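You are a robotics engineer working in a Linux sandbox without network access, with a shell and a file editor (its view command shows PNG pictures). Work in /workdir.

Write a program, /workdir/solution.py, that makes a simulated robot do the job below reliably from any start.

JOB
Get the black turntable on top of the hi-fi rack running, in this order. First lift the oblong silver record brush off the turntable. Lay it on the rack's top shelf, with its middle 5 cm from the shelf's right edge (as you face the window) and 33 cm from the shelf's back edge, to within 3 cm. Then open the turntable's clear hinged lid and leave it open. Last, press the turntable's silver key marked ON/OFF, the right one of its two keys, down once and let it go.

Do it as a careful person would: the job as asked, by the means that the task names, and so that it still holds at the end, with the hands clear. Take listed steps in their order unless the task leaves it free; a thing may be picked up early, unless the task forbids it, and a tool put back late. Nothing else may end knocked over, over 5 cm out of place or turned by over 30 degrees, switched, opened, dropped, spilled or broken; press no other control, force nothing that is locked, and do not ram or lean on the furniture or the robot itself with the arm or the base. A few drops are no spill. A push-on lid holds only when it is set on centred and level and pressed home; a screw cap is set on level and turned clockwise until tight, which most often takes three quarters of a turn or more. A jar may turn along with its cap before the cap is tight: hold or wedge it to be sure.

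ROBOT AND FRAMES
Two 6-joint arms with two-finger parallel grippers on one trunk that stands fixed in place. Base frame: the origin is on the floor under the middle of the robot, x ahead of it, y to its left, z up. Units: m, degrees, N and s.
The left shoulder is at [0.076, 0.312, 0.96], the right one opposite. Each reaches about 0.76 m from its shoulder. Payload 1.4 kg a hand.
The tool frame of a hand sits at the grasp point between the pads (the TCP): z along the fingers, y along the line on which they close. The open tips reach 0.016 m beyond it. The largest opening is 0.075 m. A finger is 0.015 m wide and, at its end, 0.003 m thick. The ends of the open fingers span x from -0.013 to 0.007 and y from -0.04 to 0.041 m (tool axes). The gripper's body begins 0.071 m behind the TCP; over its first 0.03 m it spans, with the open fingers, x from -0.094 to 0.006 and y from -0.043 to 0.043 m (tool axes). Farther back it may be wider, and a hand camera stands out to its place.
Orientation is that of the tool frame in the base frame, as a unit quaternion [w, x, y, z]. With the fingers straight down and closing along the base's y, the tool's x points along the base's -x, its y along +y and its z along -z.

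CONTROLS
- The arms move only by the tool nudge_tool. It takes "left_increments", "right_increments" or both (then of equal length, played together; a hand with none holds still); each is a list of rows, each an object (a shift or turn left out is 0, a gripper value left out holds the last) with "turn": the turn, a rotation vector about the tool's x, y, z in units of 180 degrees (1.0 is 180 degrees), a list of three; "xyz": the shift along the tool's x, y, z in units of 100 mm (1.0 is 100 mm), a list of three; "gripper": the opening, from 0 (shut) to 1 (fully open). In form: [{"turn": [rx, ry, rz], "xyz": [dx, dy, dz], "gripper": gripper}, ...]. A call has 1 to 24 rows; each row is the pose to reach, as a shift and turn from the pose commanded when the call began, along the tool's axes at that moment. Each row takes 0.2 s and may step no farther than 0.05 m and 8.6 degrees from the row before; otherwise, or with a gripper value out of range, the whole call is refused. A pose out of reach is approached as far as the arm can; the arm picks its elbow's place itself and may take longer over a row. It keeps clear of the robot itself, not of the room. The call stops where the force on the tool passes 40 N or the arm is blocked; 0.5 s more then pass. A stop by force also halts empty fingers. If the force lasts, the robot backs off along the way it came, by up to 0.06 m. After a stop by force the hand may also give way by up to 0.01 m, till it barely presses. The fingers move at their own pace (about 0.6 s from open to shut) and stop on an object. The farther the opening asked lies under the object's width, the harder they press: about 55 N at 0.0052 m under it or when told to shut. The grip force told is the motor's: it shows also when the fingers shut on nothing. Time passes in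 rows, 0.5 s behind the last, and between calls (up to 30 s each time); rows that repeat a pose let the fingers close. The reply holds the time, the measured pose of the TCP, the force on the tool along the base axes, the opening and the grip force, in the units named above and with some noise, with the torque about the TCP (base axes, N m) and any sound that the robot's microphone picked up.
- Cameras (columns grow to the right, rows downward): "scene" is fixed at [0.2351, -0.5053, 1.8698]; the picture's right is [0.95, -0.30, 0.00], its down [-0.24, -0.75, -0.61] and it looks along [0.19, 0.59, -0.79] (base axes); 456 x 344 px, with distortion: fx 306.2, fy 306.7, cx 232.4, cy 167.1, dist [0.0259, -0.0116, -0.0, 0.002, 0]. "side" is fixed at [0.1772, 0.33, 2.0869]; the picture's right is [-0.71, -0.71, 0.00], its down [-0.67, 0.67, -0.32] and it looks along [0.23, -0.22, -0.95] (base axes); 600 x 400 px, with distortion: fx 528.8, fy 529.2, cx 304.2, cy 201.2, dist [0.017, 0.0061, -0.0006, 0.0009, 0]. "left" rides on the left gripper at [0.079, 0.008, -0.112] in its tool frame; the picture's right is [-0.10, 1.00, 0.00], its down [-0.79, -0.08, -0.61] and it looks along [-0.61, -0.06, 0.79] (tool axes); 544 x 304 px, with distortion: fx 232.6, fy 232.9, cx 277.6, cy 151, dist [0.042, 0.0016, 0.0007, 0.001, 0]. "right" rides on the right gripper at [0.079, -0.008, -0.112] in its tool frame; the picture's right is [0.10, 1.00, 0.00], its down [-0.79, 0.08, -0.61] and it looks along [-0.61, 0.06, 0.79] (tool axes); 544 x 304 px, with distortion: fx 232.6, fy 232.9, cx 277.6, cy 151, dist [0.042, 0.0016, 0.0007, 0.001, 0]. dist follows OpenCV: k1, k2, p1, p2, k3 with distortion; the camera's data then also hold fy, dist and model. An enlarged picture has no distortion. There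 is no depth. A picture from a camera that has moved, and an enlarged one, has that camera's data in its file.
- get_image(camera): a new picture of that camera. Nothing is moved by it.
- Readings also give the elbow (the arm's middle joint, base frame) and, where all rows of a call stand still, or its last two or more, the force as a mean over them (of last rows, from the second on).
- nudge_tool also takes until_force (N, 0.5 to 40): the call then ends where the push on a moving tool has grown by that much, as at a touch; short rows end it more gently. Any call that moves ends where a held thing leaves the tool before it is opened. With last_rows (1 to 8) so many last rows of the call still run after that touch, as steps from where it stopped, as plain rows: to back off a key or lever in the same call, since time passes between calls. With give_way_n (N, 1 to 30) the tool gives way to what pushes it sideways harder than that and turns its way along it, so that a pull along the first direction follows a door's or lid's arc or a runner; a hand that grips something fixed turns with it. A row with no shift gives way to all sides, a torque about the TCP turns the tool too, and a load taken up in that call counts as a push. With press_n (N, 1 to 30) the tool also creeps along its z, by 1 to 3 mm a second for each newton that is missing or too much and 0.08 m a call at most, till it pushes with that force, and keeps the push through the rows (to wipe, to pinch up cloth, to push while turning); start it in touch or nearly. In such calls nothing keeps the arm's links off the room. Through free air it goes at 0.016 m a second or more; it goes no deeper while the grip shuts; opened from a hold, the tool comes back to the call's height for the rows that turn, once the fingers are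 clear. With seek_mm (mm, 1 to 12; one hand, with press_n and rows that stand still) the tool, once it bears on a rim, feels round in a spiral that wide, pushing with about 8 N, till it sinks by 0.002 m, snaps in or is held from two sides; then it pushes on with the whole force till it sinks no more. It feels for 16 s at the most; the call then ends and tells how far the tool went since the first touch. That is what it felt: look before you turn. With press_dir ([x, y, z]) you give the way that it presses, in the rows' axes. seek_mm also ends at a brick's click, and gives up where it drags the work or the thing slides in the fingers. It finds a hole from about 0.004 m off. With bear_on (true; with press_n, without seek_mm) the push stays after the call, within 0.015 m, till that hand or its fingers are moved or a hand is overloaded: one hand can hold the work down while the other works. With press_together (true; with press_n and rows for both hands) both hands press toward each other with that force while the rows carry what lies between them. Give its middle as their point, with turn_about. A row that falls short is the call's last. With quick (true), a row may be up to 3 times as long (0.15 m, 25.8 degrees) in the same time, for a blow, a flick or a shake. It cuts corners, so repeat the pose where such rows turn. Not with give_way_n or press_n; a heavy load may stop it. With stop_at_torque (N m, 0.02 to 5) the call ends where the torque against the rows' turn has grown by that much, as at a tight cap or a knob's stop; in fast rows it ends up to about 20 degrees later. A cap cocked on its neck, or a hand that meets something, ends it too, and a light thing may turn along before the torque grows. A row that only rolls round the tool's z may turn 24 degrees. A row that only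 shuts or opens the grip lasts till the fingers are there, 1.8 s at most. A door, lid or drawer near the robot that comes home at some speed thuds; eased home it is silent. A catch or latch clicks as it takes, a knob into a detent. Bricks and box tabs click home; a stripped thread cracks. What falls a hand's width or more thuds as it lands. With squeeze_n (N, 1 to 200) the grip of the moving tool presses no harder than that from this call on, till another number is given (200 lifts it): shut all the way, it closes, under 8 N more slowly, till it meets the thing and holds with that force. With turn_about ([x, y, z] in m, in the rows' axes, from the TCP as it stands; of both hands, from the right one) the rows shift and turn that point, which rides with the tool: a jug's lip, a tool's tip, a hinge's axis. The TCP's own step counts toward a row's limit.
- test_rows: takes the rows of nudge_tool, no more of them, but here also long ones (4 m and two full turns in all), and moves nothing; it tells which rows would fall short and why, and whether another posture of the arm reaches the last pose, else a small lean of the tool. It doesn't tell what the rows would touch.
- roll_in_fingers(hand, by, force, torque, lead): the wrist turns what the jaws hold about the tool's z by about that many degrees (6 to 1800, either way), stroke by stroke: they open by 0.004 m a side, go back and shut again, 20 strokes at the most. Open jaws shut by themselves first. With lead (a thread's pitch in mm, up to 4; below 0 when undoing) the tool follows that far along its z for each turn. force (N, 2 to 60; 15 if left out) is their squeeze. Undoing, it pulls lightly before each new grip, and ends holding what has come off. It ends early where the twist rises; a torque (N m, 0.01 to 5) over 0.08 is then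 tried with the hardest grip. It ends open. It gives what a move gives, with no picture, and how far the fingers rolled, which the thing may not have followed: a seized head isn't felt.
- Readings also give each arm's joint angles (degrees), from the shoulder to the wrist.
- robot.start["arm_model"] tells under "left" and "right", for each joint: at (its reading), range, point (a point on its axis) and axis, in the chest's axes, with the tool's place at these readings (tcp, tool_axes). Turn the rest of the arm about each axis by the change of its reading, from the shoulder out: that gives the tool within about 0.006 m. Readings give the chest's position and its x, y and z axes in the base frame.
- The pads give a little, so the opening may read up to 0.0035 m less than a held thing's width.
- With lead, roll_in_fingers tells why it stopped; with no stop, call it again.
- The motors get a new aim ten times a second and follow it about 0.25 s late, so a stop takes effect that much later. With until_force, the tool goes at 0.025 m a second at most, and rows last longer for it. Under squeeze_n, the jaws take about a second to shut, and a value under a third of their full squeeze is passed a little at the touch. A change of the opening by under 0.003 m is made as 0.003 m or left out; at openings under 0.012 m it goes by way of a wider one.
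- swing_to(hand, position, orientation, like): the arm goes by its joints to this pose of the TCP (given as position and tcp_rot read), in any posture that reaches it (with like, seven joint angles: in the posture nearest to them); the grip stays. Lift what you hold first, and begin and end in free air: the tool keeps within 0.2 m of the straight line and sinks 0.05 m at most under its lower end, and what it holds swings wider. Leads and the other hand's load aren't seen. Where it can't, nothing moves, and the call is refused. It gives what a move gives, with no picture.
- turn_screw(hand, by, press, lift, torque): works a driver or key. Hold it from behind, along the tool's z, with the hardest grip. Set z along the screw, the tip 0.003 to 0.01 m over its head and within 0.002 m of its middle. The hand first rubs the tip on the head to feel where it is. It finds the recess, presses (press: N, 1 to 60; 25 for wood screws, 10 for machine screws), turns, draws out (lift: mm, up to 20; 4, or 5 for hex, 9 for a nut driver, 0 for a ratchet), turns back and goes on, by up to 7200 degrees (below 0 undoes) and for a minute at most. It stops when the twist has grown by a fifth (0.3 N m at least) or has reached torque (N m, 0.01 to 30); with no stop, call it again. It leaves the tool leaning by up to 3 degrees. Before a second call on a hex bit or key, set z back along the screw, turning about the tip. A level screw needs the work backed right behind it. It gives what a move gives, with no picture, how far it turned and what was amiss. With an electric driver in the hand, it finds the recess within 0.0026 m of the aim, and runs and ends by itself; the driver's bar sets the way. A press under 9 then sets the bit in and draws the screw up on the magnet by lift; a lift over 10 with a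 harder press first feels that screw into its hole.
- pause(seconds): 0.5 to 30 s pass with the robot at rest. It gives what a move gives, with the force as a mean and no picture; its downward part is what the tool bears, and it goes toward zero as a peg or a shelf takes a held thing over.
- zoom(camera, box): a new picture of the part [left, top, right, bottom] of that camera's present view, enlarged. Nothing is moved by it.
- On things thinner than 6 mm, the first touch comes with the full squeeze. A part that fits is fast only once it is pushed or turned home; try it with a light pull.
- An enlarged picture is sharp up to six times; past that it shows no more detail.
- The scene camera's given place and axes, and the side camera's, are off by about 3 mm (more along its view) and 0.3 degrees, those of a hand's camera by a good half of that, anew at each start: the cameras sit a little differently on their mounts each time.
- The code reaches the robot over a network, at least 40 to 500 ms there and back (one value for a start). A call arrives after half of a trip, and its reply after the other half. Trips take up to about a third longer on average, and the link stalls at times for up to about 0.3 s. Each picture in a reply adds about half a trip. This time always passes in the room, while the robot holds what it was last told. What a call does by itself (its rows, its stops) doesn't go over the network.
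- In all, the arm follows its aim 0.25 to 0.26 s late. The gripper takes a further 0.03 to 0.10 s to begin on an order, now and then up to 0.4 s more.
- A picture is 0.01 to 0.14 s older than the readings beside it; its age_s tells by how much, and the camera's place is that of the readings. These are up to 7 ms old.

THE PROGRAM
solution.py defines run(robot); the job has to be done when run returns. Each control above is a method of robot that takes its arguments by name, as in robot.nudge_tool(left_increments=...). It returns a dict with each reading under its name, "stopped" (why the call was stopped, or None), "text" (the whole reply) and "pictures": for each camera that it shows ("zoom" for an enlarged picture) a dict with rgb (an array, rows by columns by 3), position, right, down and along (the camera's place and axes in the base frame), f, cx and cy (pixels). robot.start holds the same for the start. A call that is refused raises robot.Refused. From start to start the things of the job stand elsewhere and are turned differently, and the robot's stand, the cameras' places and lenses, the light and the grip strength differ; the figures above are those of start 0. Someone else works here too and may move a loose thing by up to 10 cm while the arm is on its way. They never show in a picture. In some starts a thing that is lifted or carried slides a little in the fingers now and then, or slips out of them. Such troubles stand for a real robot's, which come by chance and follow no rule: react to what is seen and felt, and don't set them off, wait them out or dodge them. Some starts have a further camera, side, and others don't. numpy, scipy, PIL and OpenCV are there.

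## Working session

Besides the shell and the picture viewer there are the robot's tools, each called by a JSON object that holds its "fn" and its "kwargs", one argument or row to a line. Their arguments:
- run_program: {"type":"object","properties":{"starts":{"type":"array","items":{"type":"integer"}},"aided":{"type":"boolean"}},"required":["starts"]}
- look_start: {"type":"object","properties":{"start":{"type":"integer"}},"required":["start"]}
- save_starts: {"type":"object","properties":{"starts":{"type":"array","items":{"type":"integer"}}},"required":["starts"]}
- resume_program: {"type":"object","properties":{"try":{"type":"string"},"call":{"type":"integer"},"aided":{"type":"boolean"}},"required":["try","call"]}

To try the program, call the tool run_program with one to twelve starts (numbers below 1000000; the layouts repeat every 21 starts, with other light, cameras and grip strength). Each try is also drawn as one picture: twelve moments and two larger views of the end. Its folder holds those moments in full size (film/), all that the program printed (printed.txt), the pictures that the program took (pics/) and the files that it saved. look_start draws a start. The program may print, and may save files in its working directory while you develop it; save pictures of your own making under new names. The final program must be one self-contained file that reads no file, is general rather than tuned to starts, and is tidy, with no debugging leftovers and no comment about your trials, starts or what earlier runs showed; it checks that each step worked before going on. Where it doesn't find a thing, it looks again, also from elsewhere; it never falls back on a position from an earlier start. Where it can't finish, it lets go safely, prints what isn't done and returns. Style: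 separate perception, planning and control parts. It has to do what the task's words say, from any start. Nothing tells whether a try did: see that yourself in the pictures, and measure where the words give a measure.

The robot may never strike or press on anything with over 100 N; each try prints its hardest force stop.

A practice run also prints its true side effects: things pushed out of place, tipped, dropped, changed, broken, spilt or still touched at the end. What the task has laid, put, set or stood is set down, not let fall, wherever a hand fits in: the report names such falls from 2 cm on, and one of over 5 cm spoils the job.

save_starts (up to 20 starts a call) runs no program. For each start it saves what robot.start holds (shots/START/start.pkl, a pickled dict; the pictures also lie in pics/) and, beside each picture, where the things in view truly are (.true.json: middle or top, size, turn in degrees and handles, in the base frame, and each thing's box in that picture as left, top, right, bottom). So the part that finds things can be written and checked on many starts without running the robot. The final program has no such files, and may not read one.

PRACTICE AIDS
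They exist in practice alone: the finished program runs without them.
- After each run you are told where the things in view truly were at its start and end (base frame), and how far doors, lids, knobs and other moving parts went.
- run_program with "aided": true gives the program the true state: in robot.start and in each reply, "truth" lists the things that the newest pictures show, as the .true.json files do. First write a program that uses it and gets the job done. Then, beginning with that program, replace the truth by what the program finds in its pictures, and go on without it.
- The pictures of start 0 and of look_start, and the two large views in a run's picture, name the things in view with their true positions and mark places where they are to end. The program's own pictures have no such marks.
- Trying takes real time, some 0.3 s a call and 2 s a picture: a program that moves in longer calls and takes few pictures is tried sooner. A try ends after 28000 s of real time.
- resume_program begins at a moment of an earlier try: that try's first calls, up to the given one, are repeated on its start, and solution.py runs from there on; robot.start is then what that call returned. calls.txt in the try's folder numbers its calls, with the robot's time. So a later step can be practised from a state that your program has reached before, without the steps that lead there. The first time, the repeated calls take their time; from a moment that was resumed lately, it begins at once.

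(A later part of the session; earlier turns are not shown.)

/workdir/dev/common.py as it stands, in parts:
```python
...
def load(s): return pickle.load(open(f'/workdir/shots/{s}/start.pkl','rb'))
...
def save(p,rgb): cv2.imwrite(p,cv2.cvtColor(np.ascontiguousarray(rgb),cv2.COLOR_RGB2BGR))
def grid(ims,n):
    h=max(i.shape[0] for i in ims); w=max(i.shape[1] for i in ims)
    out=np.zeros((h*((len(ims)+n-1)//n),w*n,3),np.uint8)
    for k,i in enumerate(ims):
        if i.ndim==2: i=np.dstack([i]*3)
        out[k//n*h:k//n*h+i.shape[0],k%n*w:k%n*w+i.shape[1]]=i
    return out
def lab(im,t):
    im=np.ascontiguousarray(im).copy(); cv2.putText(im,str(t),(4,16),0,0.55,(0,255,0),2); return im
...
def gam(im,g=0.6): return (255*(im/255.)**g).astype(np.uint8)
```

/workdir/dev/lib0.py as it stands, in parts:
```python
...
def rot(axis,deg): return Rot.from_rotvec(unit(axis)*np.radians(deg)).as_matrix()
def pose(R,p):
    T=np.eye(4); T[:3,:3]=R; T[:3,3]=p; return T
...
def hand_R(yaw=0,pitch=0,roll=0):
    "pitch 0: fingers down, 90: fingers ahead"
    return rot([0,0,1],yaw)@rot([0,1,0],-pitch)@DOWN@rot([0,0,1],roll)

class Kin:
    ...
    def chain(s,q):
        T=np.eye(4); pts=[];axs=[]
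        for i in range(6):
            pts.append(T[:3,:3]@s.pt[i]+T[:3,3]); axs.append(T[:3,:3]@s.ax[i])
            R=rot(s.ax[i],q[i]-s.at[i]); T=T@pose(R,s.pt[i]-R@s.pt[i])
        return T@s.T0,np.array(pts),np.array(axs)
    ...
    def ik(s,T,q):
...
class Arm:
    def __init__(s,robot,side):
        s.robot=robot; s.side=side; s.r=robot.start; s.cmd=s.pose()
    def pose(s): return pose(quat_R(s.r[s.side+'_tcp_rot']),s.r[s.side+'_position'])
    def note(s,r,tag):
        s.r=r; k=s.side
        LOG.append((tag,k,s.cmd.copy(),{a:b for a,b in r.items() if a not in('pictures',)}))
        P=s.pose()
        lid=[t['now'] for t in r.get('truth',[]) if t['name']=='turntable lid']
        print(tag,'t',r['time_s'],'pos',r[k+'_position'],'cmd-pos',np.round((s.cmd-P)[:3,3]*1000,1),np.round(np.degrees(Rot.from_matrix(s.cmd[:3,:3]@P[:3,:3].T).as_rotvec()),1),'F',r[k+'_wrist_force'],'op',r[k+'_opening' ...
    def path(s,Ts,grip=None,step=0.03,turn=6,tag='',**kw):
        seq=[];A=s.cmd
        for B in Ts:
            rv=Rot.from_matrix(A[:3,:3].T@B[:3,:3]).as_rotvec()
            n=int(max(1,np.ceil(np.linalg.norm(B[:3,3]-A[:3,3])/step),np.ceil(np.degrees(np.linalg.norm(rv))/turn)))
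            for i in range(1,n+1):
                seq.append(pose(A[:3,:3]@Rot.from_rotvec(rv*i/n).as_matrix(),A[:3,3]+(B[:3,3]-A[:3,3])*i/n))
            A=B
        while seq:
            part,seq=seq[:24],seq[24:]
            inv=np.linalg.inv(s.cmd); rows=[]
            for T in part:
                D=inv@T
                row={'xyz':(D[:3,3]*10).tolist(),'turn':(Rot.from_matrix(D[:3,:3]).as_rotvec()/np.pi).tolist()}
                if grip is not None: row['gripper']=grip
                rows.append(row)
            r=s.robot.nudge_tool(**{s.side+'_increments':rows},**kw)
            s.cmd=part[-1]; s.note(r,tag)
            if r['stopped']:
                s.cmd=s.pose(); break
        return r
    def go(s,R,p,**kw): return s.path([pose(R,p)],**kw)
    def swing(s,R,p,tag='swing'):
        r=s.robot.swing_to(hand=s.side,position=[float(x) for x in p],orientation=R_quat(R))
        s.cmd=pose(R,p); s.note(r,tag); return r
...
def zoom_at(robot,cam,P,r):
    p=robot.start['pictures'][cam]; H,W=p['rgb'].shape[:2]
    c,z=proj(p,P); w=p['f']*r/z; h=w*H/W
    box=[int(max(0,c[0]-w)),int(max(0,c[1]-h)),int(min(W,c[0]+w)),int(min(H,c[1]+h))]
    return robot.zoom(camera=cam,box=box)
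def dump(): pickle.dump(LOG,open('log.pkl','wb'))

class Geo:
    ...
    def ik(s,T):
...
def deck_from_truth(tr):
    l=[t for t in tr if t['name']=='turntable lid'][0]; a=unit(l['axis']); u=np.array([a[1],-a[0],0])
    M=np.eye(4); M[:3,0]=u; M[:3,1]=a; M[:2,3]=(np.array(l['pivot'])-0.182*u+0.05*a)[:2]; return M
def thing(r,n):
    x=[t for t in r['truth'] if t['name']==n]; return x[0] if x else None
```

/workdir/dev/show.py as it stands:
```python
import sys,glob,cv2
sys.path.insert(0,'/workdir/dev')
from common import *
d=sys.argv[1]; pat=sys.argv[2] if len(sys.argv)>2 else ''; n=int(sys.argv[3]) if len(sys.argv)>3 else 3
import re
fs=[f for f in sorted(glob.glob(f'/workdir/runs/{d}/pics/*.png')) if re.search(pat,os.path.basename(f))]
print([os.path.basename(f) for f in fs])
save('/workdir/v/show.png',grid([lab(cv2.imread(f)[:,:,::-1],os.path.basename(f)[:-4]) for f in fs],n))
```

```bash
cd /workdir; python3 - <<'E'
s=open('dev/lib0.py').read()
s=s.replace("""        while seq:
""","""        q,m,sl=s.geo.ik(seq)
        if m.min()<0.5 or sl.min()<0.0005: print('  !! IK',tag,round(m.min(),1),round(sl.min(),4))
        while seq:
""")
s=s.replace("s.r=robot.start; s.cmd=s.pose()","s.r=robot.start; s.cmd=s.pose(); s.geo=Geo(START[0] or robot.start,side)")
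s=s.replace("LOG=[]","LOG=[]; START=[None]")
s=s.replace("""    def swing(s""","""    def at(s,T,n=2,tag='',**kw):
        r=s.path([T],tag=tag,**kw)
        for i in range(n):
            P=s.pose(); e=T[:3,3]-P[:3,3]
            if np.linalg.norm(e)<0.002 or r['stopped']: break
            r=s.path([pose(T[:3,:3]@P[:3,:3].T@s.cmd[:3,:3],s.cmd[:3,3]+e)],tag=tag+'+')
        return r
    def swing(s""")
s=s.replace("r['stopped'],lid,r.get('sound',''))","r['stopped'],lid,{a:b for a,b in r.items() if not any(w in a for w in ('left_','right_','chest','truth','pictures','text','stopped','time_s','joints allow'))})")
s=s.replace(",'q',r[k+'_joint angles']","")
open('dev/lib0.py','w').write(s)
E
cat > dev/e2.py <<'E'
def run(robot):
    L=Arm(robot,'left'); M=deck_from_truth(robot.start['truth']); Mi=np.linalg.inv(M)
    b=(Mi@np.r_[thing(robot.start,'carbon record brush')['centre'],1])[:3]
    D=lambda p,x,yaw=0: M@pose(hand_R(yaw,p),x)
    def tr(tag):
        r=robot.get_image(camera='left'); r=robot.get_image(camera='scene'); t=thing(r,'carbon record brush')
        if t: print('   ',tag,'brush-tcp',np.round((t['centre']-L.pose()[:3,3])*1000),t['yaw'],t['tilt'])
    P=45
    L.path([pose(hand_R(0,P),[0.30,0.40,1.13])],tag='up')
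    L.at(D(30,[b[0]-0.08,b[1],1.12]),tag='look'); tr('look')
    L.at(D(P,[b[0]-0.02,b[1],1.12]),tag='hover'); tr('hover')
    L.at(D(P,[b[0]-0.02,b[1],1.07]),tag='down'); tr('down')
    off=L.cmd[:3,3]-L.pose()[:3,3]
    L.path([L.cmd]*4,grip=0,tag='grip',squeeze_n=30); tr('grip')
    L.at(D(P,[b[0]-0.02,b[1],1.10]),tag='lift'); tr('lift')
    L.at(D(P+3,[-0.16,-0.355,1.10]),tag='over'); tr('over')
    L.at(D(P,[-0.14,-0.355,0.935]),tag='low'); tr('low')
    T=L.cmd.copy(); T[2,3]-=0.04
    r=L.path([T],step=0.003,until_force=4,tag='touch'); tr('touch'); print(r['text'])
    L.path([L.cmd]*4,grip=0.6,tag='open'); tr('open')
    L.path([D(P,[-0.16,-0.355,0.98]),D(P+3,[-0.18,-0.355,1.10])],tag='away')
    L.path([D(60,[-0.25,-0.05,1.10])],tag='away',grip=0); tr('away')
    dump()
E
cat dev/lib0.py dev/e2.py > solution.py
```

```text
(no output)
```

{"fn": "run_program", "kwargs": {
  "starts": [0],
  "aided": true
}}

```text
start 0: the program ran to its end; ended at 47 s after 40 calls; force stops 0; side effects: carbon brush was dragged, not carried; picture: runs/005_start0/film.png
truly, at the start (base frame, m): carbon record brush middle [0.485, 0.108, 1.062], turned 0.0 degrees; turntable lid middle [0.571, 0.254, 1.028], turned to -0.0 degrees (shut 0.0, open 75.0); black turntable start key middle [0.415, 0.089, 0.98], slid to -0.0 (shut 0.0, open 0.002); brass weight middle [0.415, 0.436, 0.986], turned -90.0 degrees; fir cone middle [0.451, -0.478, 0.967], turned -96.0 degrees; stylus box lid middle [0.459, 0.537, 0.916], turned to -0.0 degrees (shut 0.0, open 105.0); stylus box middle [0.46, 0.537, 0.899], turned -90.0 degrees; fir cone middle [0.399, -0.605, 0.965], turned 76.0 degrees; right speaker grille middle [0.373, -0.549, 0.639], turned -102.0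 degrees; black turntable speed key middle [0.415, 0.129, 0.98], slid to -0.0 (shut 0.0, open 0.002); red ornament middle [0.4, 0.001, 0.649], turned -90.0 degrees; right loudspeaker middle [0.491, -0.574, 0.638], turned -102.0 degrees; record middle [0.59, 0.304, 0.995], turned -90.0 degrees; black turntable platter middle [0.59, 0.304, 0.981], turned to -0.0 degrees (shut 0.0, open 360.0); disc player power key middle [0.398, 0.435, 0.675], slid to -0.0 (shut 0.0, open 0.002); disc player next key middle [0.398, 0.066, 0.701], slid to -0.0 (shut 0.0, open 0.002)
truly, at the end (base frame, m): carbon record brush middle [0.571, 0.099, 1.062], turned 0.0 degrees; turntable lid middle [0.571, 0.254, 1.028], turned to -0.0 degrees (shut 0.0, open 75.0); black turntable start key middle [0.415, 0.089, 0.98], slid to -0.0 (shut 0.0, open 0.002); black turntable speed key middle [0.415, 0.129, 0.98], slid to -0.0 (shut 0.0, open 0.002); fir cone middle [0.451, -0.478, 0.967], turned -96.0 degrees; brass weight middle [0.415, 0.436, 0.986], turned -90.0 degrees; record middle [0.59, 0.304, 0.995], turned -90.0 degrees; black turntable platter middle [0.59, 0.304, 0.981], turned to -0.0 degrees (shut 0.0, open 360.0); black turntable middle [0.577, 0.254, 0.952], turned -90.0 degrees; fir cone middle [0.399, -0.605, 0.965], turned 76.0 degrees; right speaker grille middle [0.373, -0.549, 0.639], turned -102.0 degrees; stylus box lid middle [0.459, 0.537, 0.916], turned to -0.0 degrees (shut 0.0, open 105.0); black turntable cue lever middle [0.632, 0.074, 0.985], turned to -0.0 degrees (shut 0.0, open 50.0); right loudspeaker middle [0.491, -0.574, 0.638], turned -102.0 degrees; red ornament middle [0.4, 0.001, 0.649], turned -90.0 degrees; black turntable arm tube middle [0.686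, 0.104, 1.022], turned to -0.1 degrees (shut 0.0, open 14.0)
truly, parts that move: turntable lid turns from 0 (shut) to 75 (open) degrees: -0 at the start, -0 to -0 on the way, -0 at the end; black turntable start key slides from 0 (shut) to 2 (open) mm: -0 at the start, -0 to -0 on the way, -0 at the end; stylus box lid turns from 0 (shut) to 105 (open) degrees: -0 at the start, -0 to -0 on the way, -0 at the end; black turntable speed key slides from 0 (shut) to 2 (open) mm: -0 at the start, -0 to -0 on the way, -0 at the end; black turntable platter turns from 0 (shut) to 360 (open) degrees: -0 at the start, -0 to -0 on the way, -0 at the end; disc player power key slides from 0 (shut) to 2 (open) mm: -0 at the start, -0 to -0 on the way, -0 at the end; disc player next key slides from 0 (shut) to 2 (open) mm: -0 at the start, -0 to -0 on the way, -0 at the end; black turntable cue lever turns from 0 (shut) to 50 (open) degrees: -0 at the start, -0 to -0 on the way, -0 at the end
+ t 28.4 pos [0.4281, -0.0501, 1.0957] cmd-pos [ 4.7 -0.6  3.6] [-0.2 -0.5  1.2] F [-0.8, 3.7, -1.4] op 0.0 stop None [-0.0] {'left hand out of reach, approached as far as the arm can': "row 1 (row 1: the arm can't take that pose from this posture; short by 0.008 m and 1.0 degrees)"}
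    over brush-tcp [143. 149. -34.] 0.0 0
low t 31.5 pos [0.4465, -0.0525, 0.9402] cmd-pos [ 3.5  1.5 -5.2] [0.4 0.6 0.5] F [0.5, -1.1, 3.0] op 0.0 stop None [-0.0] {}
low+ t 32.6 pos [0.4467, -0.0471, 0.9248] cmd-pos [ 6.8 -2.4  5. ] [-0.6 -0.2  0.6] F [-4.8, 5.8, -1.7] op 0.0 stop None [-0.0] {}
low+ t 33.7 pos [0.4494, -0.0499, 0.9312] cmd-pos [ 7.4 -3.5  8.8] [-1.1 -0.6  0.6] F [-0.2, -1.5, -0.2] op 0.0 stop None [-0.0] {}
    low brush-tcp [122. 149. 131.] 0.0 0
touch t 36.2 pos [0.4507, -0.0517, 0.9315] cmd-pos [  6.1  -1.7 -31.5] [-0.7 -0.2  0.7] F [0.0, -1.7, -0.1] op 0.0 stop stopped in row 2 (left hand): the force on the tool changed by as much as was asked; the commanded pose now lies on the row's line, as far along as the tool got [-0.0] {}
    touch brush-tcp [120. 151. 131.] 0.0 0
time_s: 36.2
left_position: [0.4507, -0.0517, 0.9315]
left_tcp_rot: [0.383, 0.001, 0.924, 0.0]
left_wrist_force: [0.0, -1.7, -0.1]
left_torque: [0.01, -0.04, 0.01]
left_opening: 0.0
left_finger_force: 19.4
left_joint angles: [49.1, 35.8, 0.0, 75.2, 35.8, 122.3, 39.1]
left_elbow: [0.1739, 0.168, 1.1739]
right_position: [0.3966, -0.298, 0.8844]
right_tcp_rot: [-0.001, -0.004, 1.0, 0.002]
right_wrist_force: [-0.2, 0.6, 0.6]
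right_torque: [0.02, 0.03, 0.01]
right_opening: 0.075
right_finger_force: 0.0
right_joint angles: [0.3, 26.8, 0.0, 93.4, 59.9, 89.8, -0.2]
right_elbow: [0.1992, -0.299, 1.1958]
left joints allow a turn about the tool's z of: [160.0, -80.0]
chest position: [-0.0, -0.0001, 0.96]
chest axes: [[1.0, 0.0, 0.0], [0.0, 1.0, 0.0], [0.0, 0.0, 1.0]]
stopped in row 2 (left hand): the force on the tool changed by as much as was asked; the commanded pose now lies on the row's line, as far along as the tool got
open t 39.2 pos [0.4509, -0.0515, 0.9332] cmd-pos [-0.2 -0.2 -1.7] [-0.  -0.1  0. ] F [-1.0, 1.6, 0.7] op 0.045 stop None [-0.0] {}
    open brush-tcp [120. 150. 129.] 0.0 0
away t 42.6 pos [0.4141, -0.0493, 1.1012] cmd-pos [-4.1 -1.7 -1.2] [ 0.3 -0.5 -0.1] F [-4.1, 7.7, -6.5] op 0.045 stop None [-0.0] {}
away t 45.8 pos [0.3414, 0.2545, 1.0991] cmd-pos [-1.4 -0.5  0.9] [-0.2 -0.8 -0.4] F [0.9, -3.1, 4.0] op 0.0 stop None [-0.0] {}
    away brush-tcp [ 230. -156.  -37.] 0.0 0
```

```bash
cd /workdir; head -n 22 runs/005_start0/printed.txt | cut -c1-330; python3 dev/show.py 005_start0 '^0[0-2].*left' 3
```

```text
up t 2.4 pos [0.2994, 0.4024, 1.1291] cmd-pos [ 0.6 -2.4  0.9] [-0.1 -0.3  0.1] F [2.1, 2.3, 4.5] op 0.075 stop None [-0.0] {}
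look t 5.6 pos [0.4043, 0.1076, 1.1241] cmd-pos [ 0.7  0.4 -4.1] [0.3 0.4 0.2] F [-6.9, 3.6, -7.4] op 0.075 stop None [-0.0] {}
look+ t 6.7 pos [0.4047, 0.1073, 1.1184] cmd-pos [ 1.   1.1 -2.5] [0.1 0.  0.4] F [0.5, -0.1, 2.5] op 0.075 stop None [-0.0] {}
    look brush-tcp [166.  -8. -56.] 0.0 0
hover t 9.2 pos [0.4633, 0.1047, 1.1164] cmd-pos [1.7 3.3 3.6] [-0.  -0.7  0.1] F [7.3, -6.6, 6.3] op 0.075 stop None [-0.0] {}
hover+ t 10.4 pos [0.4663, 0.1089, 1.1181] cmd-pos [0.4 2.4 5.5] [-0.3 -0.9  0.1] F [3.8, -3.1, 1.8] op 0.075 stop None [-0.0] {}
hover+ t 11.5 pos [0.4654, 0.1084, 1.1193] cmd-pos [-0.   2.   6.2] [-0.4 -1.   0.2] F [5.1, -3.1, 3.0] op 0.075 stop None [-0.0] {}
    hover brush-tcp [106.  -9. -57.] 0.0 0
down t 13.9 pos [0.4655, 0.1069, 1.0694] cmd-pos [-0.5  1.1  0.6] [-0.   0.   0.1] F [4.8, -3.4, 3.9] op 0.075 stop None [-0.0] {}
    down brush-tcp [105.  -8.  -7.] 0.0 0
grip t 19.4 pos [0.4647, 0.107, 1.0673] cmd-pos [0.3 1.  2.7] [-0.1 -0.1  0.2] F [0.5, -1.2, -0.4] op 0.0 stop None [-0.0] {}
    grip brush-tcp [106.  -8.  -5.] 0.0 0
lift t 21.8 pos [0.4634, 0.1079, 1.1017] cmd-pos [ 1.6  0.1 -1.7] [0.2 0.3 0.2] F [-4.9, 3.8, -4.7] op 0.0 stop None [-0.0] {}
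lift+ t 22.8 pos [0.464, 0.1081, 1.1003] cmd-pos [ 2.6 -0.  -2. ] [0.3 0.5 0.4] F [-3.7, 2.6, -2.2] op 0.0 stop None [-0.0] {}
    lift brush-tcp [107.  -9. -38.] 0.0 0
  !! IK over 4.3 -0.0003
over t 26.2 pos [0.4284, -0.0521, 1.1073] cmd-pos [ 1.6  1.1 -7.3] [1.2 0.8 0.5] F [-2.9, 5.2, -2.6] op 0.0 stop None [-0.0] {}
  !! IK over+ 3.6 -0.0015
over+ t 27.3 pos [0.4288, -0.0502, 1.0934] cmd-pos [ 2.8  0.3 -0.7] [0.4 0.1 0.9] F [-3.4, 4.6, -3.0] op 0.0 stop None [-0.0] {}
  !! IK over+ 3.9 -0.0034
over+ t 28.4 pos [0.4281, -0.0501, 1.0957] cmd-pos [ 4.7 -0.6  3.6] [-0.2 -0.5  1.2] F [-0.8, 3.7, -1.4] op 0.0 stop None [-0.0] {'left hand out of reach, approached as far as the arm can': "row 1 (row 1: the arm can't take that pose from this posture; short by 0.008 m and 1.0 degrees)"}
    over brush-tcp [143. 149. -34.] 0.0 0
['000_left.png', '005_left.png', '010_left.png', '013_left.png', '016_left.png', '021_left.png', '026_left.png']
```

View /workdir/v/show.png

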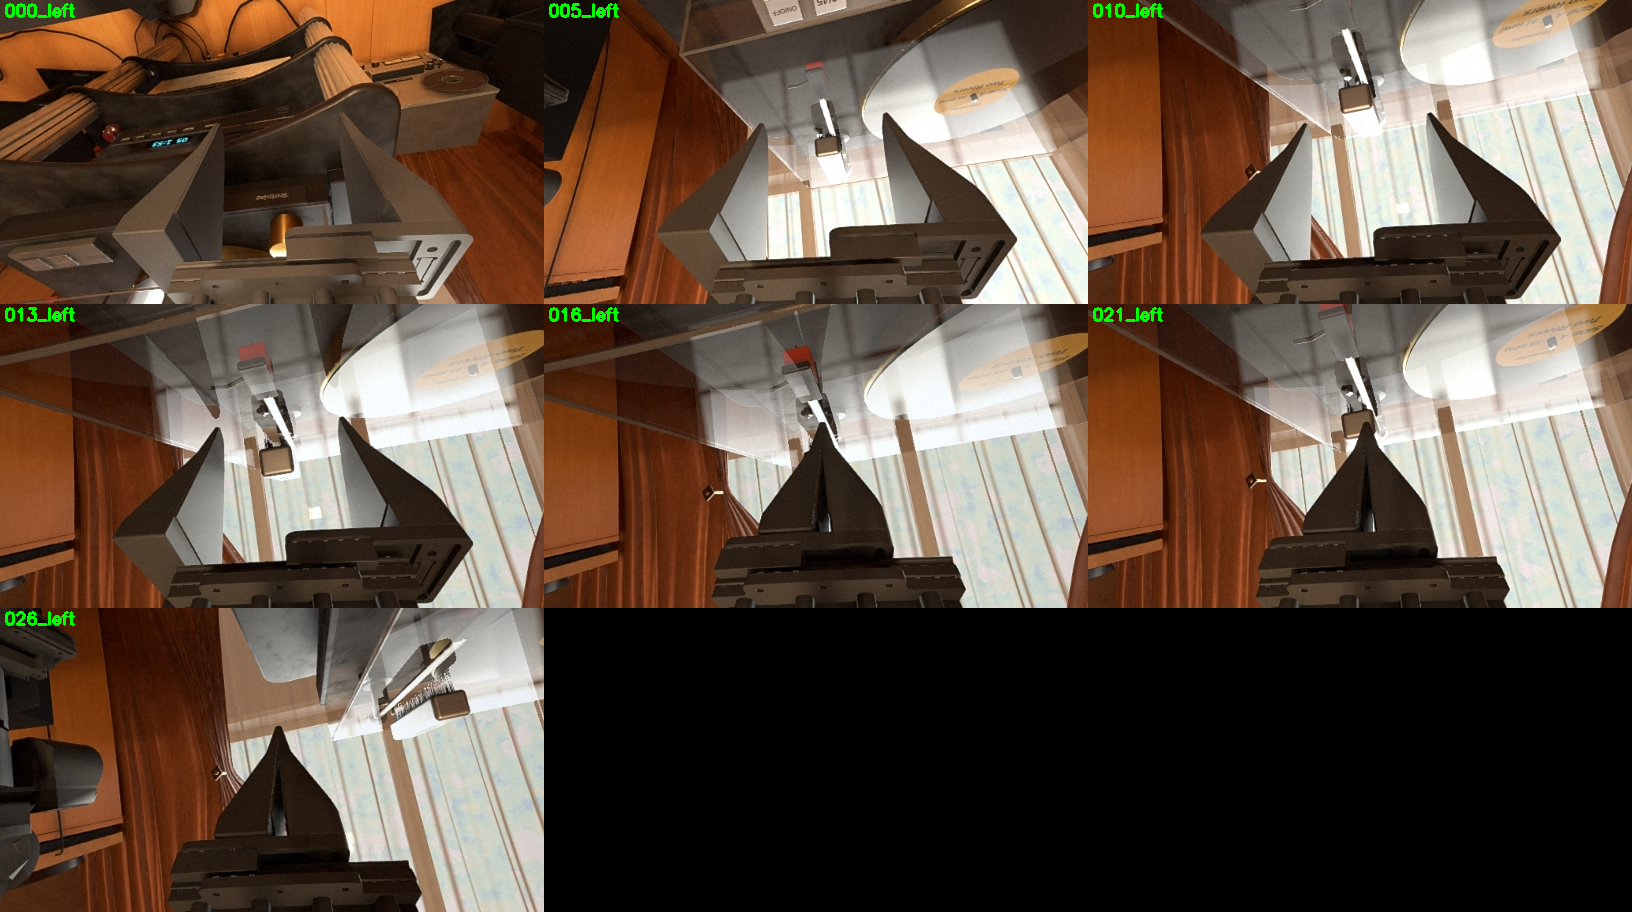

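```bash
cd /workdir
cat > dev/e2.py <<'E'
def run(robot):
    L=Arm(robot,'left'); M=deck_from_truth(robot.start['truth']); Mi=np.linalg.inv(M)
    b=(Mi@np.r_[thing(robot.start,'carbon record brush')['centre'],1])[:3]
    D=lambda p,x,yaw=0: M@pose(hand_R(yaw,p),x)
    def tr(tag):
        r=robot.get_image(camera='scene'); t=thing(r,'carbon record brush')
        if t: print('   ',tag,'brush-tcp',np.round((t['centre']-L.pose()[:3,3])*1000),t['yaw'],t['tilt']); return (Mi@np.r_[t['centre'],1])[:3]
    P=46
    L.path([pose(hand_R(0,P),[0.30,0.40,1.13])],tag='up')
    L.at(D(P,[b[0]-0.08,b[1],1.12]),n=0,tag='look'); b=tr('look')
    L.at(D(P,[b[0]-0.025,b[1],1.11]),n=0,tag='hover')
    L.at(D(P,[b[0]-0.025,b[1],1.07]),tag='down'); tr('down')
    L.path([L.cmd]*4,grip=0,tag='grip',squeeze_n=30); tr('grip'); robot.get_image(camera='left')
    L.at(D(P,[b[0]-0.03,b[1],1.10]),n=0,tag='lift'); tr('lift')
    L.at(D(P+6,[-0.165,-0.355,1.10]),n=0,tag='over'); tr('over')
    L.at(D(P,[-0.145,-0.355,0.935]),n=0,tag='low'); tr('low'); robot.get_image(camera='left')
    for i in range(7):
        T=L.cmd.copy(); T[2,3]-=0.006
        r=L.path([T],step=0.003,tag='touch')
    tr('touch')
    L.path([L.cmd]*4,grip=0.6,tag='open'); tr('open')
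    L.path([D(P,[-0.16,-0.355,0.98]),D(P+6,[-0.19,-0.355,1.10])],tag='away')
    L.path([D(70,[-0.26,-0.08,1.10])],tag='away',grip=0); tr('away')
    L.at(D(75,[-0.25,-0.08,1.02]),tag='front')
    dump()
E
cat dev/lib0.py dev/e2.py > solution.py
```

```text
(no output)
```

{"fn": "run_program", "kwargs": {
  "starts": [0],
  "aided": true
}}

```text
start 0: the program ran to its end; ended at 45 s after 31 calls; force stops 0; side effects: none; picture: runs/006_start0/film.png
truly, at the start (base frame, m): carbon record brush middle [0.485, 0.108, 1.062], turned 0.0 degrees; turntable lid middle [0.571, 0.254, 1.028], turned to -0.0 degrees (shut 0.0, open 75.0); black turntable start key middle [0.415, 0.089, 0.98], slid to -0.0 (shut 0.0, open 0.002); brass weight middle [0.415, 0.436, 0.986], turned -90.0 degrees; fir cone middle [0.451, -0.478, 0.967], turned -96.0 degrees; stylus box lid middle [0.459, 0.537, 0.916], turned to -0.0 degrees (shut 0.0, open 105.0); stylus box middle [0.46, 0.537, 0.899], turned -90.0 degrees; fir cone middle [0.399, -0.605, 0.965], turned 76.0 degrees; right speaker grille middle [0.373, -0.549, 0.639], turned -102.0 degrees; black turntable speed key middle [0.415, 0.129, 0.98], slid to -0.0 (shut 0.0, open 0.002); red ornament middle [0.4, 0.001, 0.649], turned -90.0 degrees; right loudspeaker middle [0.491, -0.574, 0.638], turned -102.0 degrees; record middle [0.59, 0.304, 0.995], turned -90.0 degrees; black turntable platter middle [0.59, 0.304, 0.981], turned to -0.0 degrees (shut 0.0, open 360.0); disc player power key middle [0.398, 0.435, 0.675], slid to -0.0 (shut 0.0, open 0.002); disc player next key middle [0.398, 0.066, 0.701], slid to -0.0 (shut 0.0, open 0.002)
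truly, at the end (base frame, m): carbon record brush middle [0.486, -0.052, 0.904], turned -9.0 degrees; turntable lid middle [0.571, 0.254, 1.028], turned to -0.0 degrees (shut 0.0, open 75.0); black turntable start key middle [0.415, 0.089, 0.98], slid to -0.0 (shut 0.0, open 0.002); black turntable speed key middle [0.415, 0.129, 0.98], slid to -0.0 (shut 0.0, open 0.002); fir cone middle [0.451, -0.478, 0.967], turned -96.0 degrees; brass weight middle [0.415, 0.436, 0.986], turned -90.0 degrees; black turntable middle [0.577, 0.254, 0.952], turned -90.0 degrees; record middle [0.59, 0.304, 0.995], turned -90.0 degrees; black turntable platter middle [0.59, 0.304, 0.981], turned to 0.0 degrees (shut 0.0, open 360.0); fir cone middle [0.399, -0.605, 0.965], turned 76.0 degrees; black turntable cue lever middle [0.632, 0.074, 0.985], turned to -0.0 degrees (shut 0.0, open 50.0); stylus box lid middle [0.459, 0.537, 0.916], turned to -0.0 degrees (shut 0.0, open 105.0); right speaker grille middle [0.373, -0.549, 0.639], turned -102.0 degrees; black turntable arm tube middle [0.686, 0.104, 1.022], turned to -0.1 degrees (shut 0.0, open 14.0); black turntable tonearm middle [0.693, 0.104, 1.016], turned to 0.0 degrees (shut 0.0, open 51.0); right loudspeaker middle [0.491, -0.574, 0.638], turned -102.0 degrees
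truly, parts that move: turntable lid turns from 0 (shut) to 75 (open) degrees: -0 at the start, -0 to -0 on the way, -0 at the end; black turntable start key slides from 0 (shut) to 2 (open) mm: -0 at the start, -0 to -0 on the way, -0 at the end; stylus box lid turns from 0 (shut) to 105 (open) degrees: -0 at the start, -0 to -0 on the way, -0 at the end; black turntable speed key slides from 0 (shut) to 2 (open) mm: -0 at the start, -0 to -0 on the way, -0 at the end; black turntable platter turns from 0 (shut) to 360 (open) degrees: -0 at the start, -0 to -0 on the way, 0 at the end; disc player power key slides from 0 (shut) to 2 (open) mm: -0 at the start, -0 to -0 on the way, -0 at the end; disc player next key slides from 0 (shut) to 2 (open) mm: -0 at the start, -0 to -0 on the way, -0 at the end; black turntable cue lever turns from 0 (shut) to 50 (open) degrees: -0 at the start, -0 to -0 on the way, -0 at the end
6] op 0.075 stop None [-0.0] {}
    down brush-tcp [25.  2. -8.] 5.0 0
grip t 13.0 pos [0.4491, 0.1603, 1.0689] cmd-pos [-0.1  1.7  1.1] [-0.2 -0.2  0.1] F [0.7, -1.0, 1.0] op 0.0276 stop None [-0.0] {}
    grip brush-tcp [27. -0. -6.] -5.0 5
lift t 15.4 pos [0.442, 0.1628, 1.0973] cmd-pos [ 2.  -0.8  2.7] [-0.2 -0.4  0.2] F [-4.2, 1.9, -4.0] op 0.027 stop None [-0.0] {}
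    lift brush-tcp [ 25.   3. -34.] -4.0 3
over t 18.4 pos [0.4193, -0.0505, 1.1008] cmd-pos [ 5.7 -0.5 -0.8] [ 0.  -0.5  0.8] F [-4.0, 8.6, -6.8] op 0.027 stop None [-0.0] {}
    over brush-tcp [ 30.   5. -35.] -4.0 5
low t 21.1 pos [0.4418, -0.0513, 0.9422] cmd-pos [ 3.2  0.3 -7.2] [0.5 0.5 0.2] F [-0.1, -1.2, 3.3] op 0.027 stop None [-0.0] {}
    low brush-tcp [ 26.   4. -36.] -4.0 4
touch t 23.7 pos [0.4437, -0.0531, 0.9396] cmd-pos [  1.3   2.1 -10.6] [0.9 0.9 0.3] F [-2.6, 1.4, 1.5] op 0.027 stop None [-0.0] {}
touch t 25.2 pos [0.4458, -0.0543, 0.9395] cmd-pos [ -0.8   3.3 -16.5] [1.3 1.4 0.1] F [-0.8, -1.6, 5.1] op 0.027 stop None [-0.0] {}
touch t 26.8 pos [0.4492, -0.0566, 0.9392] cmd-pos [ -4.2   5.6 -22.2] [ 2.   2.6 -0.1] F [-1.0, -1.4, 5.5] op 0.027 stop None [-0.0] {}
touch t 28.3 pos [0.4513, -0.0578, 0.9384] cmd-pos [ -6.3   6.8 -27.4] [ 2.5  3.3 -0.3] F [-1.0, -0.6, 6.5] op 0.027 stop None [-0.0] {}
touch t 29.7 pos [0.4536, -0.059, 0.9381] cmd-pos [ -8.6   8.  -33.1] [ 2.8  4.1 -0.5] F [-0.9, -0.8, 7.5] op 0.027 stop None [-0.0] {}
touch t 31.2 pos [0.456, -0.0602, 0.9371] cmd-pos [-11.    9.2 -38.1] [ 3.4  5.  -0.8] F [0.1, -1.8, 8.0] op 0.027 stop None [-0.0] {}
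touch t 32.8 pos [0.4578, -0.0617, 0.9363] cmd-pos [-12.8  10.7 -43.3] [ 3.9  5.8 -1. ] F [-1.0, -2.1, 10.6] op 0.027 stop None [-0.0] {}
    touch brush-tcp [ 29.   4. -32.] -3.0 0
open t 35.3 pos [0.4506, -0.0574, 0.9077] cmd-pos [ -5.6   6.4 -14.7] [ 1.4  2.5 -0.4] F [0.0, -2.2, 3.6] op 0.045 stop None [-0.0] {}
    open brush-tcp [36. -1. -4.] -3.0 0
away t 38.4 pos [0.4009, -0.0521, 1.0985] cmd-pos [-0.9  1.1  1.5] [ 0.5 -0.4  0.4] F [-2.8, 7.0, -6.3] op 0.045 stop None [-0.0] {}
away t 41.3 pos [0.3294, 0.2232, 1.1013] cmd-pos [ 0.6  0.8 -1.3] [-0.2 -0.4  0.1] F [-0.3, -2.2, 3.0] op 0.0 stop None [-0.0] {}
    away brush-tcp [ 157. -275. -197.] -9.0 0
front t 43.4 pos [0.3384, 0.2235, 1.0224] cmd-pos [ 1.6  0.5 -2.4] [ 0.  -0.5  0.2] F [0.5, -3.3, 3.9] op 0.0 stop None [-0.0] {}
front+ t 44.5 pos [0.3398, 0.2235, 1.0191] cmd-pos [ 1.8  1.  -1.5] [0.3 0.1 0.4] F [0.0, -1.3, 3.0] op 0.0 stop None [-0.0] {}
```

```bash
cd /workdir; d=$(ls -d runs/* | tail -1); echo $d; cut -c1-200 $d/printed.txt; tail -2 $d/calls.txt
```

```text
runs/006_start0
up t 2.3 pos [0.2991, 0.4023, 1.1293] cmd-pos [ 0.9 -2.3  0.7] [-0.3 -0.5  0.1] F [0.6, 3.2, 3.5] op 0.075 stop None [-0.0] {}
look t 5.4 pos [0.4041, 0.1067, 1.1213] cmd-pos [ 0.9  1.3 -1.3] [0.2 0.2 0.6] F [-3.9, 3.4, -5.5] op 0.075 stop None [-0.0] {}
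    look brush-tcp [ 70.  55. -59.] 5.0 0
hover t 7.4 pos [0.4479, 0.1614, 1.1145] cmd-pos [ 1.1  0.6 -4.5] [0.1 0.4 0. ] F [-2.0, 0.4, 1.0] op 0.075 stop None [-0.0] {}
down t 8.7 pos [0.4494, 0.1603, 1.07] cmd-pos [-0.4  1.7  0. ] [-0.1  0.  -0. ] F [5.3, -3.1, 4.6] op 0.075 stop None [-0.0] {}
    down brush-tcp [25.  2. -8.] 5.0 0
grip t 13.0 pos [0.4491, 0.1603, 1.0689] cmd-pos [-0.1  1.7  1.1] [-0.2 -0.2  0.1] F [0.7, -1.0, 1.0] op 0.0276 stop None [-0.0] {}
    grip brush-tcp [27. -0. -6.] -5.0 5
lift t 15.4 pos [0.442, 0.1628, 1.0973] cmd-pos [ 2.  -0.8  2.7] [-0.2 -0.4  0.2] F [-4.2, 1.9, -4.0] op 0.027 stop None [-0.0] {}
    lift brush-tcp [ 25.   3. -34.] -4.0 3
over t 18.4 pos [0.4193, -0.0505, 1.1008] cmd-pos [ 5.7 -0.5 -0.8] [ 0.  -0.5  0.8] F [-4.0, 8.6, -6.8] op 0.027 stop None [-0.0] {}
    over brush-tcp [ 30.   5. -35.] -4.0 5
low t 21.1 pos [0.4418, -0.0513, 0.9422] cmd-pos [ 3.2  0.3 -7.2] [0.5 0.5 0.2] F [-0.1, -1.2, 3.3] op 0.027 stop None [-0.0] {}
    low brush-tcp [ 26.   4. -36.] -4.0 4
touch t 23.7 pos [0.4437, -0.0531, 0.9396] cmd-pos [  1.3   2.1 -10.6] [0.9 0.9 0.3] F [-2.6, 1.4, 1.5] op 0.027 stop None [-0.0] {}
touch t 25.2 pos [0.4458, -0.0543, 0.9395] cmd-pos [ -0.8   3.3 -16.5] [1.3 1.4 0.1] F [-0.8, -1.6, 5.1] op 0.027 stop None [-0.0] {}
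touch t 26.8 pos [0.4492, -0.0566, 0.9392] cmd-pos [ -4.2   5.6 -22.2] [ 2.   2.6 -0.1] F [-1.0, -1.4, 5.5] op 0.027 stop None [-0.0] {}
touch t 28.3 pos [0.4513, -0.0578, 0.9384] cmd-pos [ -6.3   6.8 -27.4] [ 2.5  3.3 -0.3] F [-1.0, -0.6, 6.5] op 0.027 stop None [-0.0] {}
touch t 29.7 pos [0.4536, -0.059, 0.9381] cmd-pos [ -8.6   8.  -33.1] [ 2.8  4.1 -0.5] F [-0.9, -0.8, 7.5] op 0.027 stop None [-0.0] {}
touch t 31.2 pos [0.456, -0.0602, 0.9371] cmd-pos [-11.    9.2 -38.1] [ 3.4  5.  -0.8] F [0.1, -1.8, 8.0] op 0.027 stop None [-0.0] {}
touch t 32.8 pos [0.4578, -0.0617, 0.9363] cmd-pos [-12.8  10.7 -43.3] [ 3.9  5.8 -1. ] F [-1.0, -2.1, 10.6] op 0.027 stop None [-0.0] {}
    touch brush-tcp [ 29.   4. -32.] -3.0 0
open t 35.3 pos [0.4506, -0.0574, 0.9077] cmd-pos [ -5.6   6.4 -14.7] [ 1.4  2.5 -0.4] F [0.0, -2.2, 3.6] op 0.045 stop None [-0.0] {}
    open brush-tcp [36. -1. -4.] -3.0 0
away t 38.4 pos [0.4009, -0.0521, 1.0985] cmd-pos [-0.9  1.1  1.5] [ 0.5 -0.4  0.4] F [-2.8, 7.0, -6.3] op 0.045 stop None [-0.0] {}
away t 41.3 pos [0.3294, 0.2232, 1.1013] cmd-pos [ 0.6  0.8 -1.3] [-0.2 -0.4  0.1] F [-0.3, -2.2, 3.0] op 0.0 stop None [-0.0] {}
    away brush-tcp [ 157. -275. -197.] -9.0 0
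front t 43.4 pos [0.3384, 0.2235, 1.0224] cmd-pos [ 1.6  0.5 -2.4] [ 0.  -0.5  0.2] F [0.5, -3.3, 3.9] op 0.0 stop None [-0.0] {}
front+ t 44.5 pos [0.3398, 0.2235, 1.0191] cmd-pos [ 1.8  1.  -1.5] [0.3 0.1 0.4] F [0.0, -1.3, 3.0] op 0.0 stop None [-0.0] {}
30 43.4 s nudge_tool
31 44.5 s nudge_tool
```

```bash
cd /workdir; ls runs/006_start0/pics | grep png | tr '\n' ' '; cd dev; python3 - <<'E'
from common import *
from lib0 import *
np.set_printoptions(precision=2,suppress=True,linewidth=150)
d='../runs/006_start0/'
fs=sorted(glob.glob(d+'pics/*.png'))[4:]
ims=[]
for f in fs:
    im=cv2.imread(f)[:,:,::-1]
    if 'scene' in f: im=cv2.resize(im[100:236,170:340],None,fx=2.2,fy=2.2,interpolation=cv2.INTER_CUBIC)
    ims.append(lab(gam(im,.8),os.path.basename(f)))
save('../v/a.png',grid(ims[1:8],4))
L=pickle.load(open(d+'log.pkl','rb'));S=load(0);G=Geo(S,'left')
for tag,k,cmd,r in L:
    q=np.array(r['left_joint angles'])[[0,1,3,4,5,6]]
    T,p,a=G.K.chain(q); J=np.vstack([np.cross(a,T[:3,3]-p).T,a.T])
    tau=-J.T@np.r_[r['left_wrist_force'],r['left_torque']]
    print(tag,G.ik(cmd)[0][0]-q,tau,r['left_finger_force'],(T[:3,3]-r['left_position'])*1000)
E
```

```text
000_left.png 000_right.png 000_scene.png 000_side.png 004_scene.png 007_scene.png 009_scene.png 010_left.png 012_scene.png 014_scene.png 016_scene.png 017_left.png 027_scene.png 029_scene.png 033_scene.png up [ 0.35 -0.34  0.22 -0.37 -0.13  0.76] [ 0.67  0.34  1.25  0.79 -0.35  0.16] 0.2 [ 0.06  0.02 -0.3 ]
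look [-0.13  0.27 -0.01  0.2   0.37  0.32] [ 0.38 -1.13 -2.38 -1.64  0.03  0.13] 0.1 [-0.08 -0.1   0.53]
hover [-0.2   0.19  0.74 -0.49 -0.11 -0.08] [-0.04  0.65  0.1  -0.31 -0.05 -0.03] 0.1 [-0.08 -0.16  0.51]
down [-0.3  -0.29  0.45 -0.21 -0.21 -0.18] [-0.47  1.05  2.6   1.76  0.11 -0.1 ] 0.0 [-0.12 -0.3   0.6 ]
grip [-0.3  -0.39  0.25 -0.21 -0.21 -0.18] [-0.29  0.22  0.49  0.29  0.08 -0.02] 26.4 [-0.13 -0.15 -0.31]
lift [-0.03  0.33 -0.77  0.17  0.04  0.1 ] [ 0.12 -0.85 -2.01 -1.39  0.06  0.05] 23.9 [ 0.13 -0.25  0.31]
over [-0.34  1.24 -1.55  0.14  0.52  0.12] [ 1.62 -1.87 -2.94 -2.51 -0.19  0.36] 27.2 [0.03 0.09 0.25]
low [-0.34  1.32 -0.7   0.16 -0.14 -0.02] [-0.45  1.56  1.28  0.43 -0.04 -0.04] 26.9 [ 0.12 -0.17  0.34]
touch [-0.34  1.23 -0.07  0.11 -0.24 -0.12] [-0.36  0.63 -0.2  -0.47 -0.02  0.08] 27.3 [ 0.02 -0.18  0.12]
touch [-0.24  1.37  0.72 -0.12 -0.34 -0.02] [-0.91  2.45  1.87  0.57  0.1  -0.06] 27.0 [ 0.44 -0.09  0.03]
touch [-0.24  1.65  0.98  0.55 -0.74  0.08] [-0.93  2.69  1.99  0.6   0.03 -0.03] 27.4 [ 0.11  0.29 -0.08]
touch [-0.24  1.95  1.39  0.74 -1.04  0.08] [-0.6   3.16  2.18  0.57 -0.15  0.01] 27.3 [0.29 0.02 0.59]
touch [-0.34  2.17  1.66  0.94 -1.54  0.08] [-0.63  3.68  2.6   0.74 -0.25  0.02] 26.7 [-0.4  -0.07 -0.53]
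touch [-0.34  2.53  1.79  1.56 -1.94  0.18] [-0.67  4.    3.16  1.11 -0.22 -0.05] 27.0 [-0.13 -0.34  0.06]
touch [-0.34  2.9   1.99  1.88 -2.34  0.08] [-1.22  5.3   3.98  1.31 -0.2  -0.04] 27.5 [0.3  0.06 0.54]
open [-0.34  0.6   0.99  0.98 -1.34 -0.02] [-0.89  2.04  1.85  0.87  0.13 -0.18] 0.0 [ 0.15  0.37 -0.33]
away [ 0.28  0.17 -0.56  0.75  0.84  0.17] [ 1.39 -1.85 -2.71 -2.06 -0.11  0.26] 0.0 [0.15 0.1  0.04]
away [-0.37 -0.38  0.72 -0.74 -0.19 -0.1 ] [-0.57  0.57  1.28  0.62  0.26 -0.13] 27.6 [ 0.08 -0.43  0.08]
front [-0.25  0.22  1.02 -1.72  0.02 -0.35] [-0.82  0.81  1.93  0.93  0.41 -0.17] 27.9 [ 0.05 -0.35  0.57]
front+ [-0.32  0.58  0.19 -0.64  0.09 -0.16] [-0.36  0.68  1.37  0.61  0.16 -0.07] 27.2 [ 0.12 -0.26  0.24]
```

View /workdir/v/a.png

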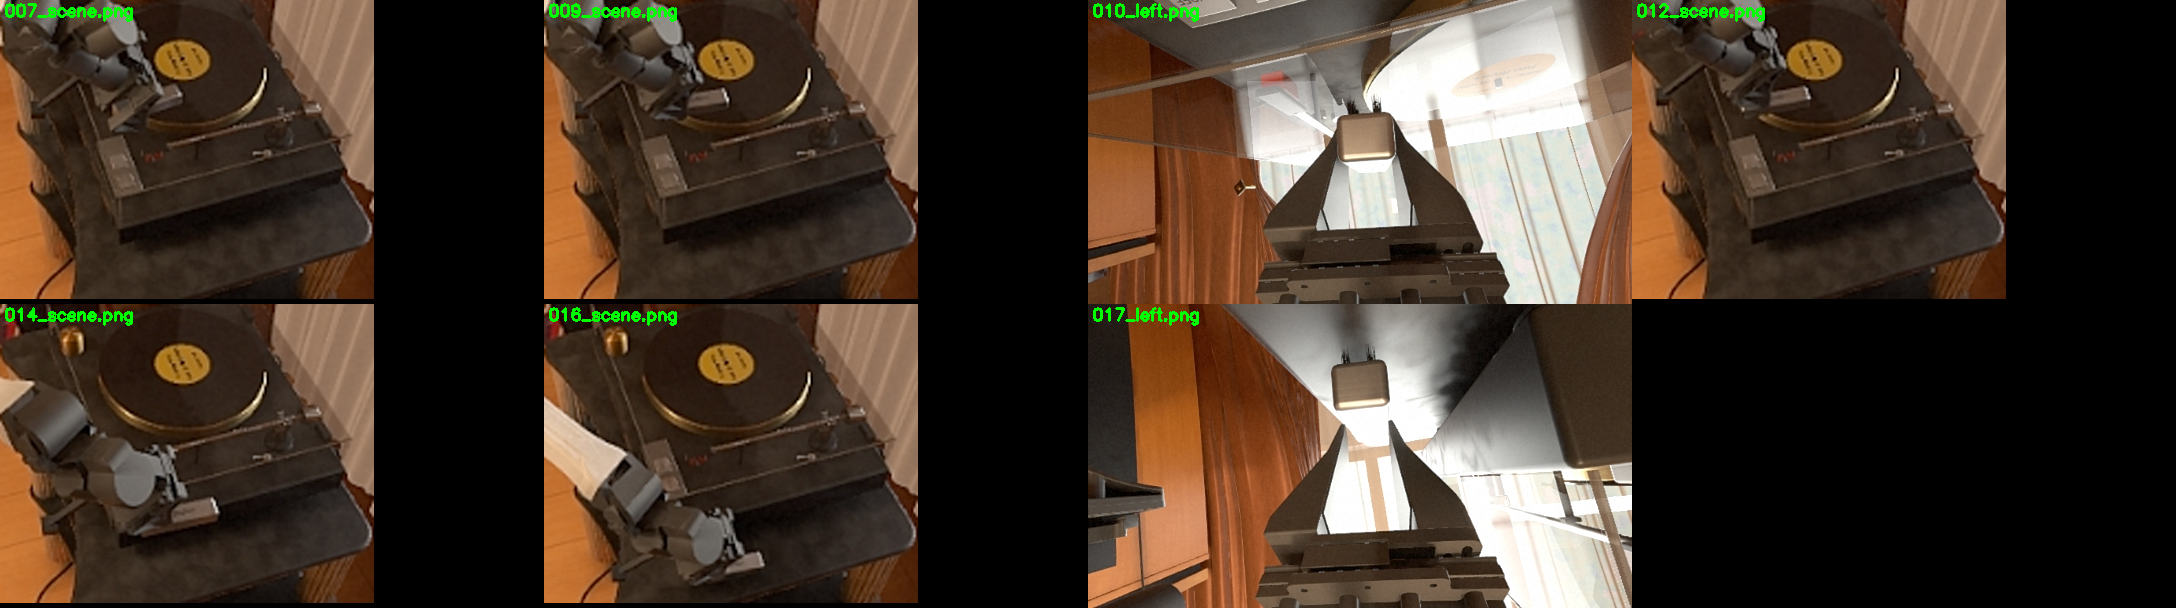

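```bash
cd /workdir
cd dev; python3 -c "
from common import *
S=load(0); open('model0.py','w').write('START[0]='+repr({k:S[k] for k in ('arm_model','chest position')})+'\n')"; cd ..
cat > dev/e3.py <<'E'
M=pose(np.eye(3),[0.59,0.304,0])
def lidpt(th,u,z,v):
    d=rot([0,1,0],th)@np.array([u-0.182,0,z-0.982]); return np.array([0.182+d[0],v,0.982+d[2]])
def run(robot):
    L=Arm(robot,'left')
    def tip(p,x,yaw=0):
        R=hand_R(yaw,p); return M@pose(R,np.array(x)-R@[0,0,0.016])
    def tr():
        r=robot.get_image(camera='scene'); print('      lid',thing(r,'turntable lid')['now'])
    v=-0.08
    for u in (-0.215,-0.205,-0.195,-0.185):
        L.path([tip(80,[u,v,1.02])],step=0.005,tag='in %.3f'%u)
    for th in (2,4,6,9,12,16,20):
        L.path([tip(80,lidpt(th,-0.185,1.02,v))],step=0.005,tag='th %d'%th); tr()
    zoom_at(robot,'scene',[0.42,0.22,1.1],0.2) if robot.start['pictures'] else None
    robot.get_image(camera='left')
    L.path([tip(80,lidpt(20,-0.25,1.02,v))],step=0.005,tag='back'); tr()
    robot.pause(seconds=3); tr()
    dump()
E
cat dev/lib0.py dev/model0.py dev/e3.py > solution.py
```

```text
(no output)
```

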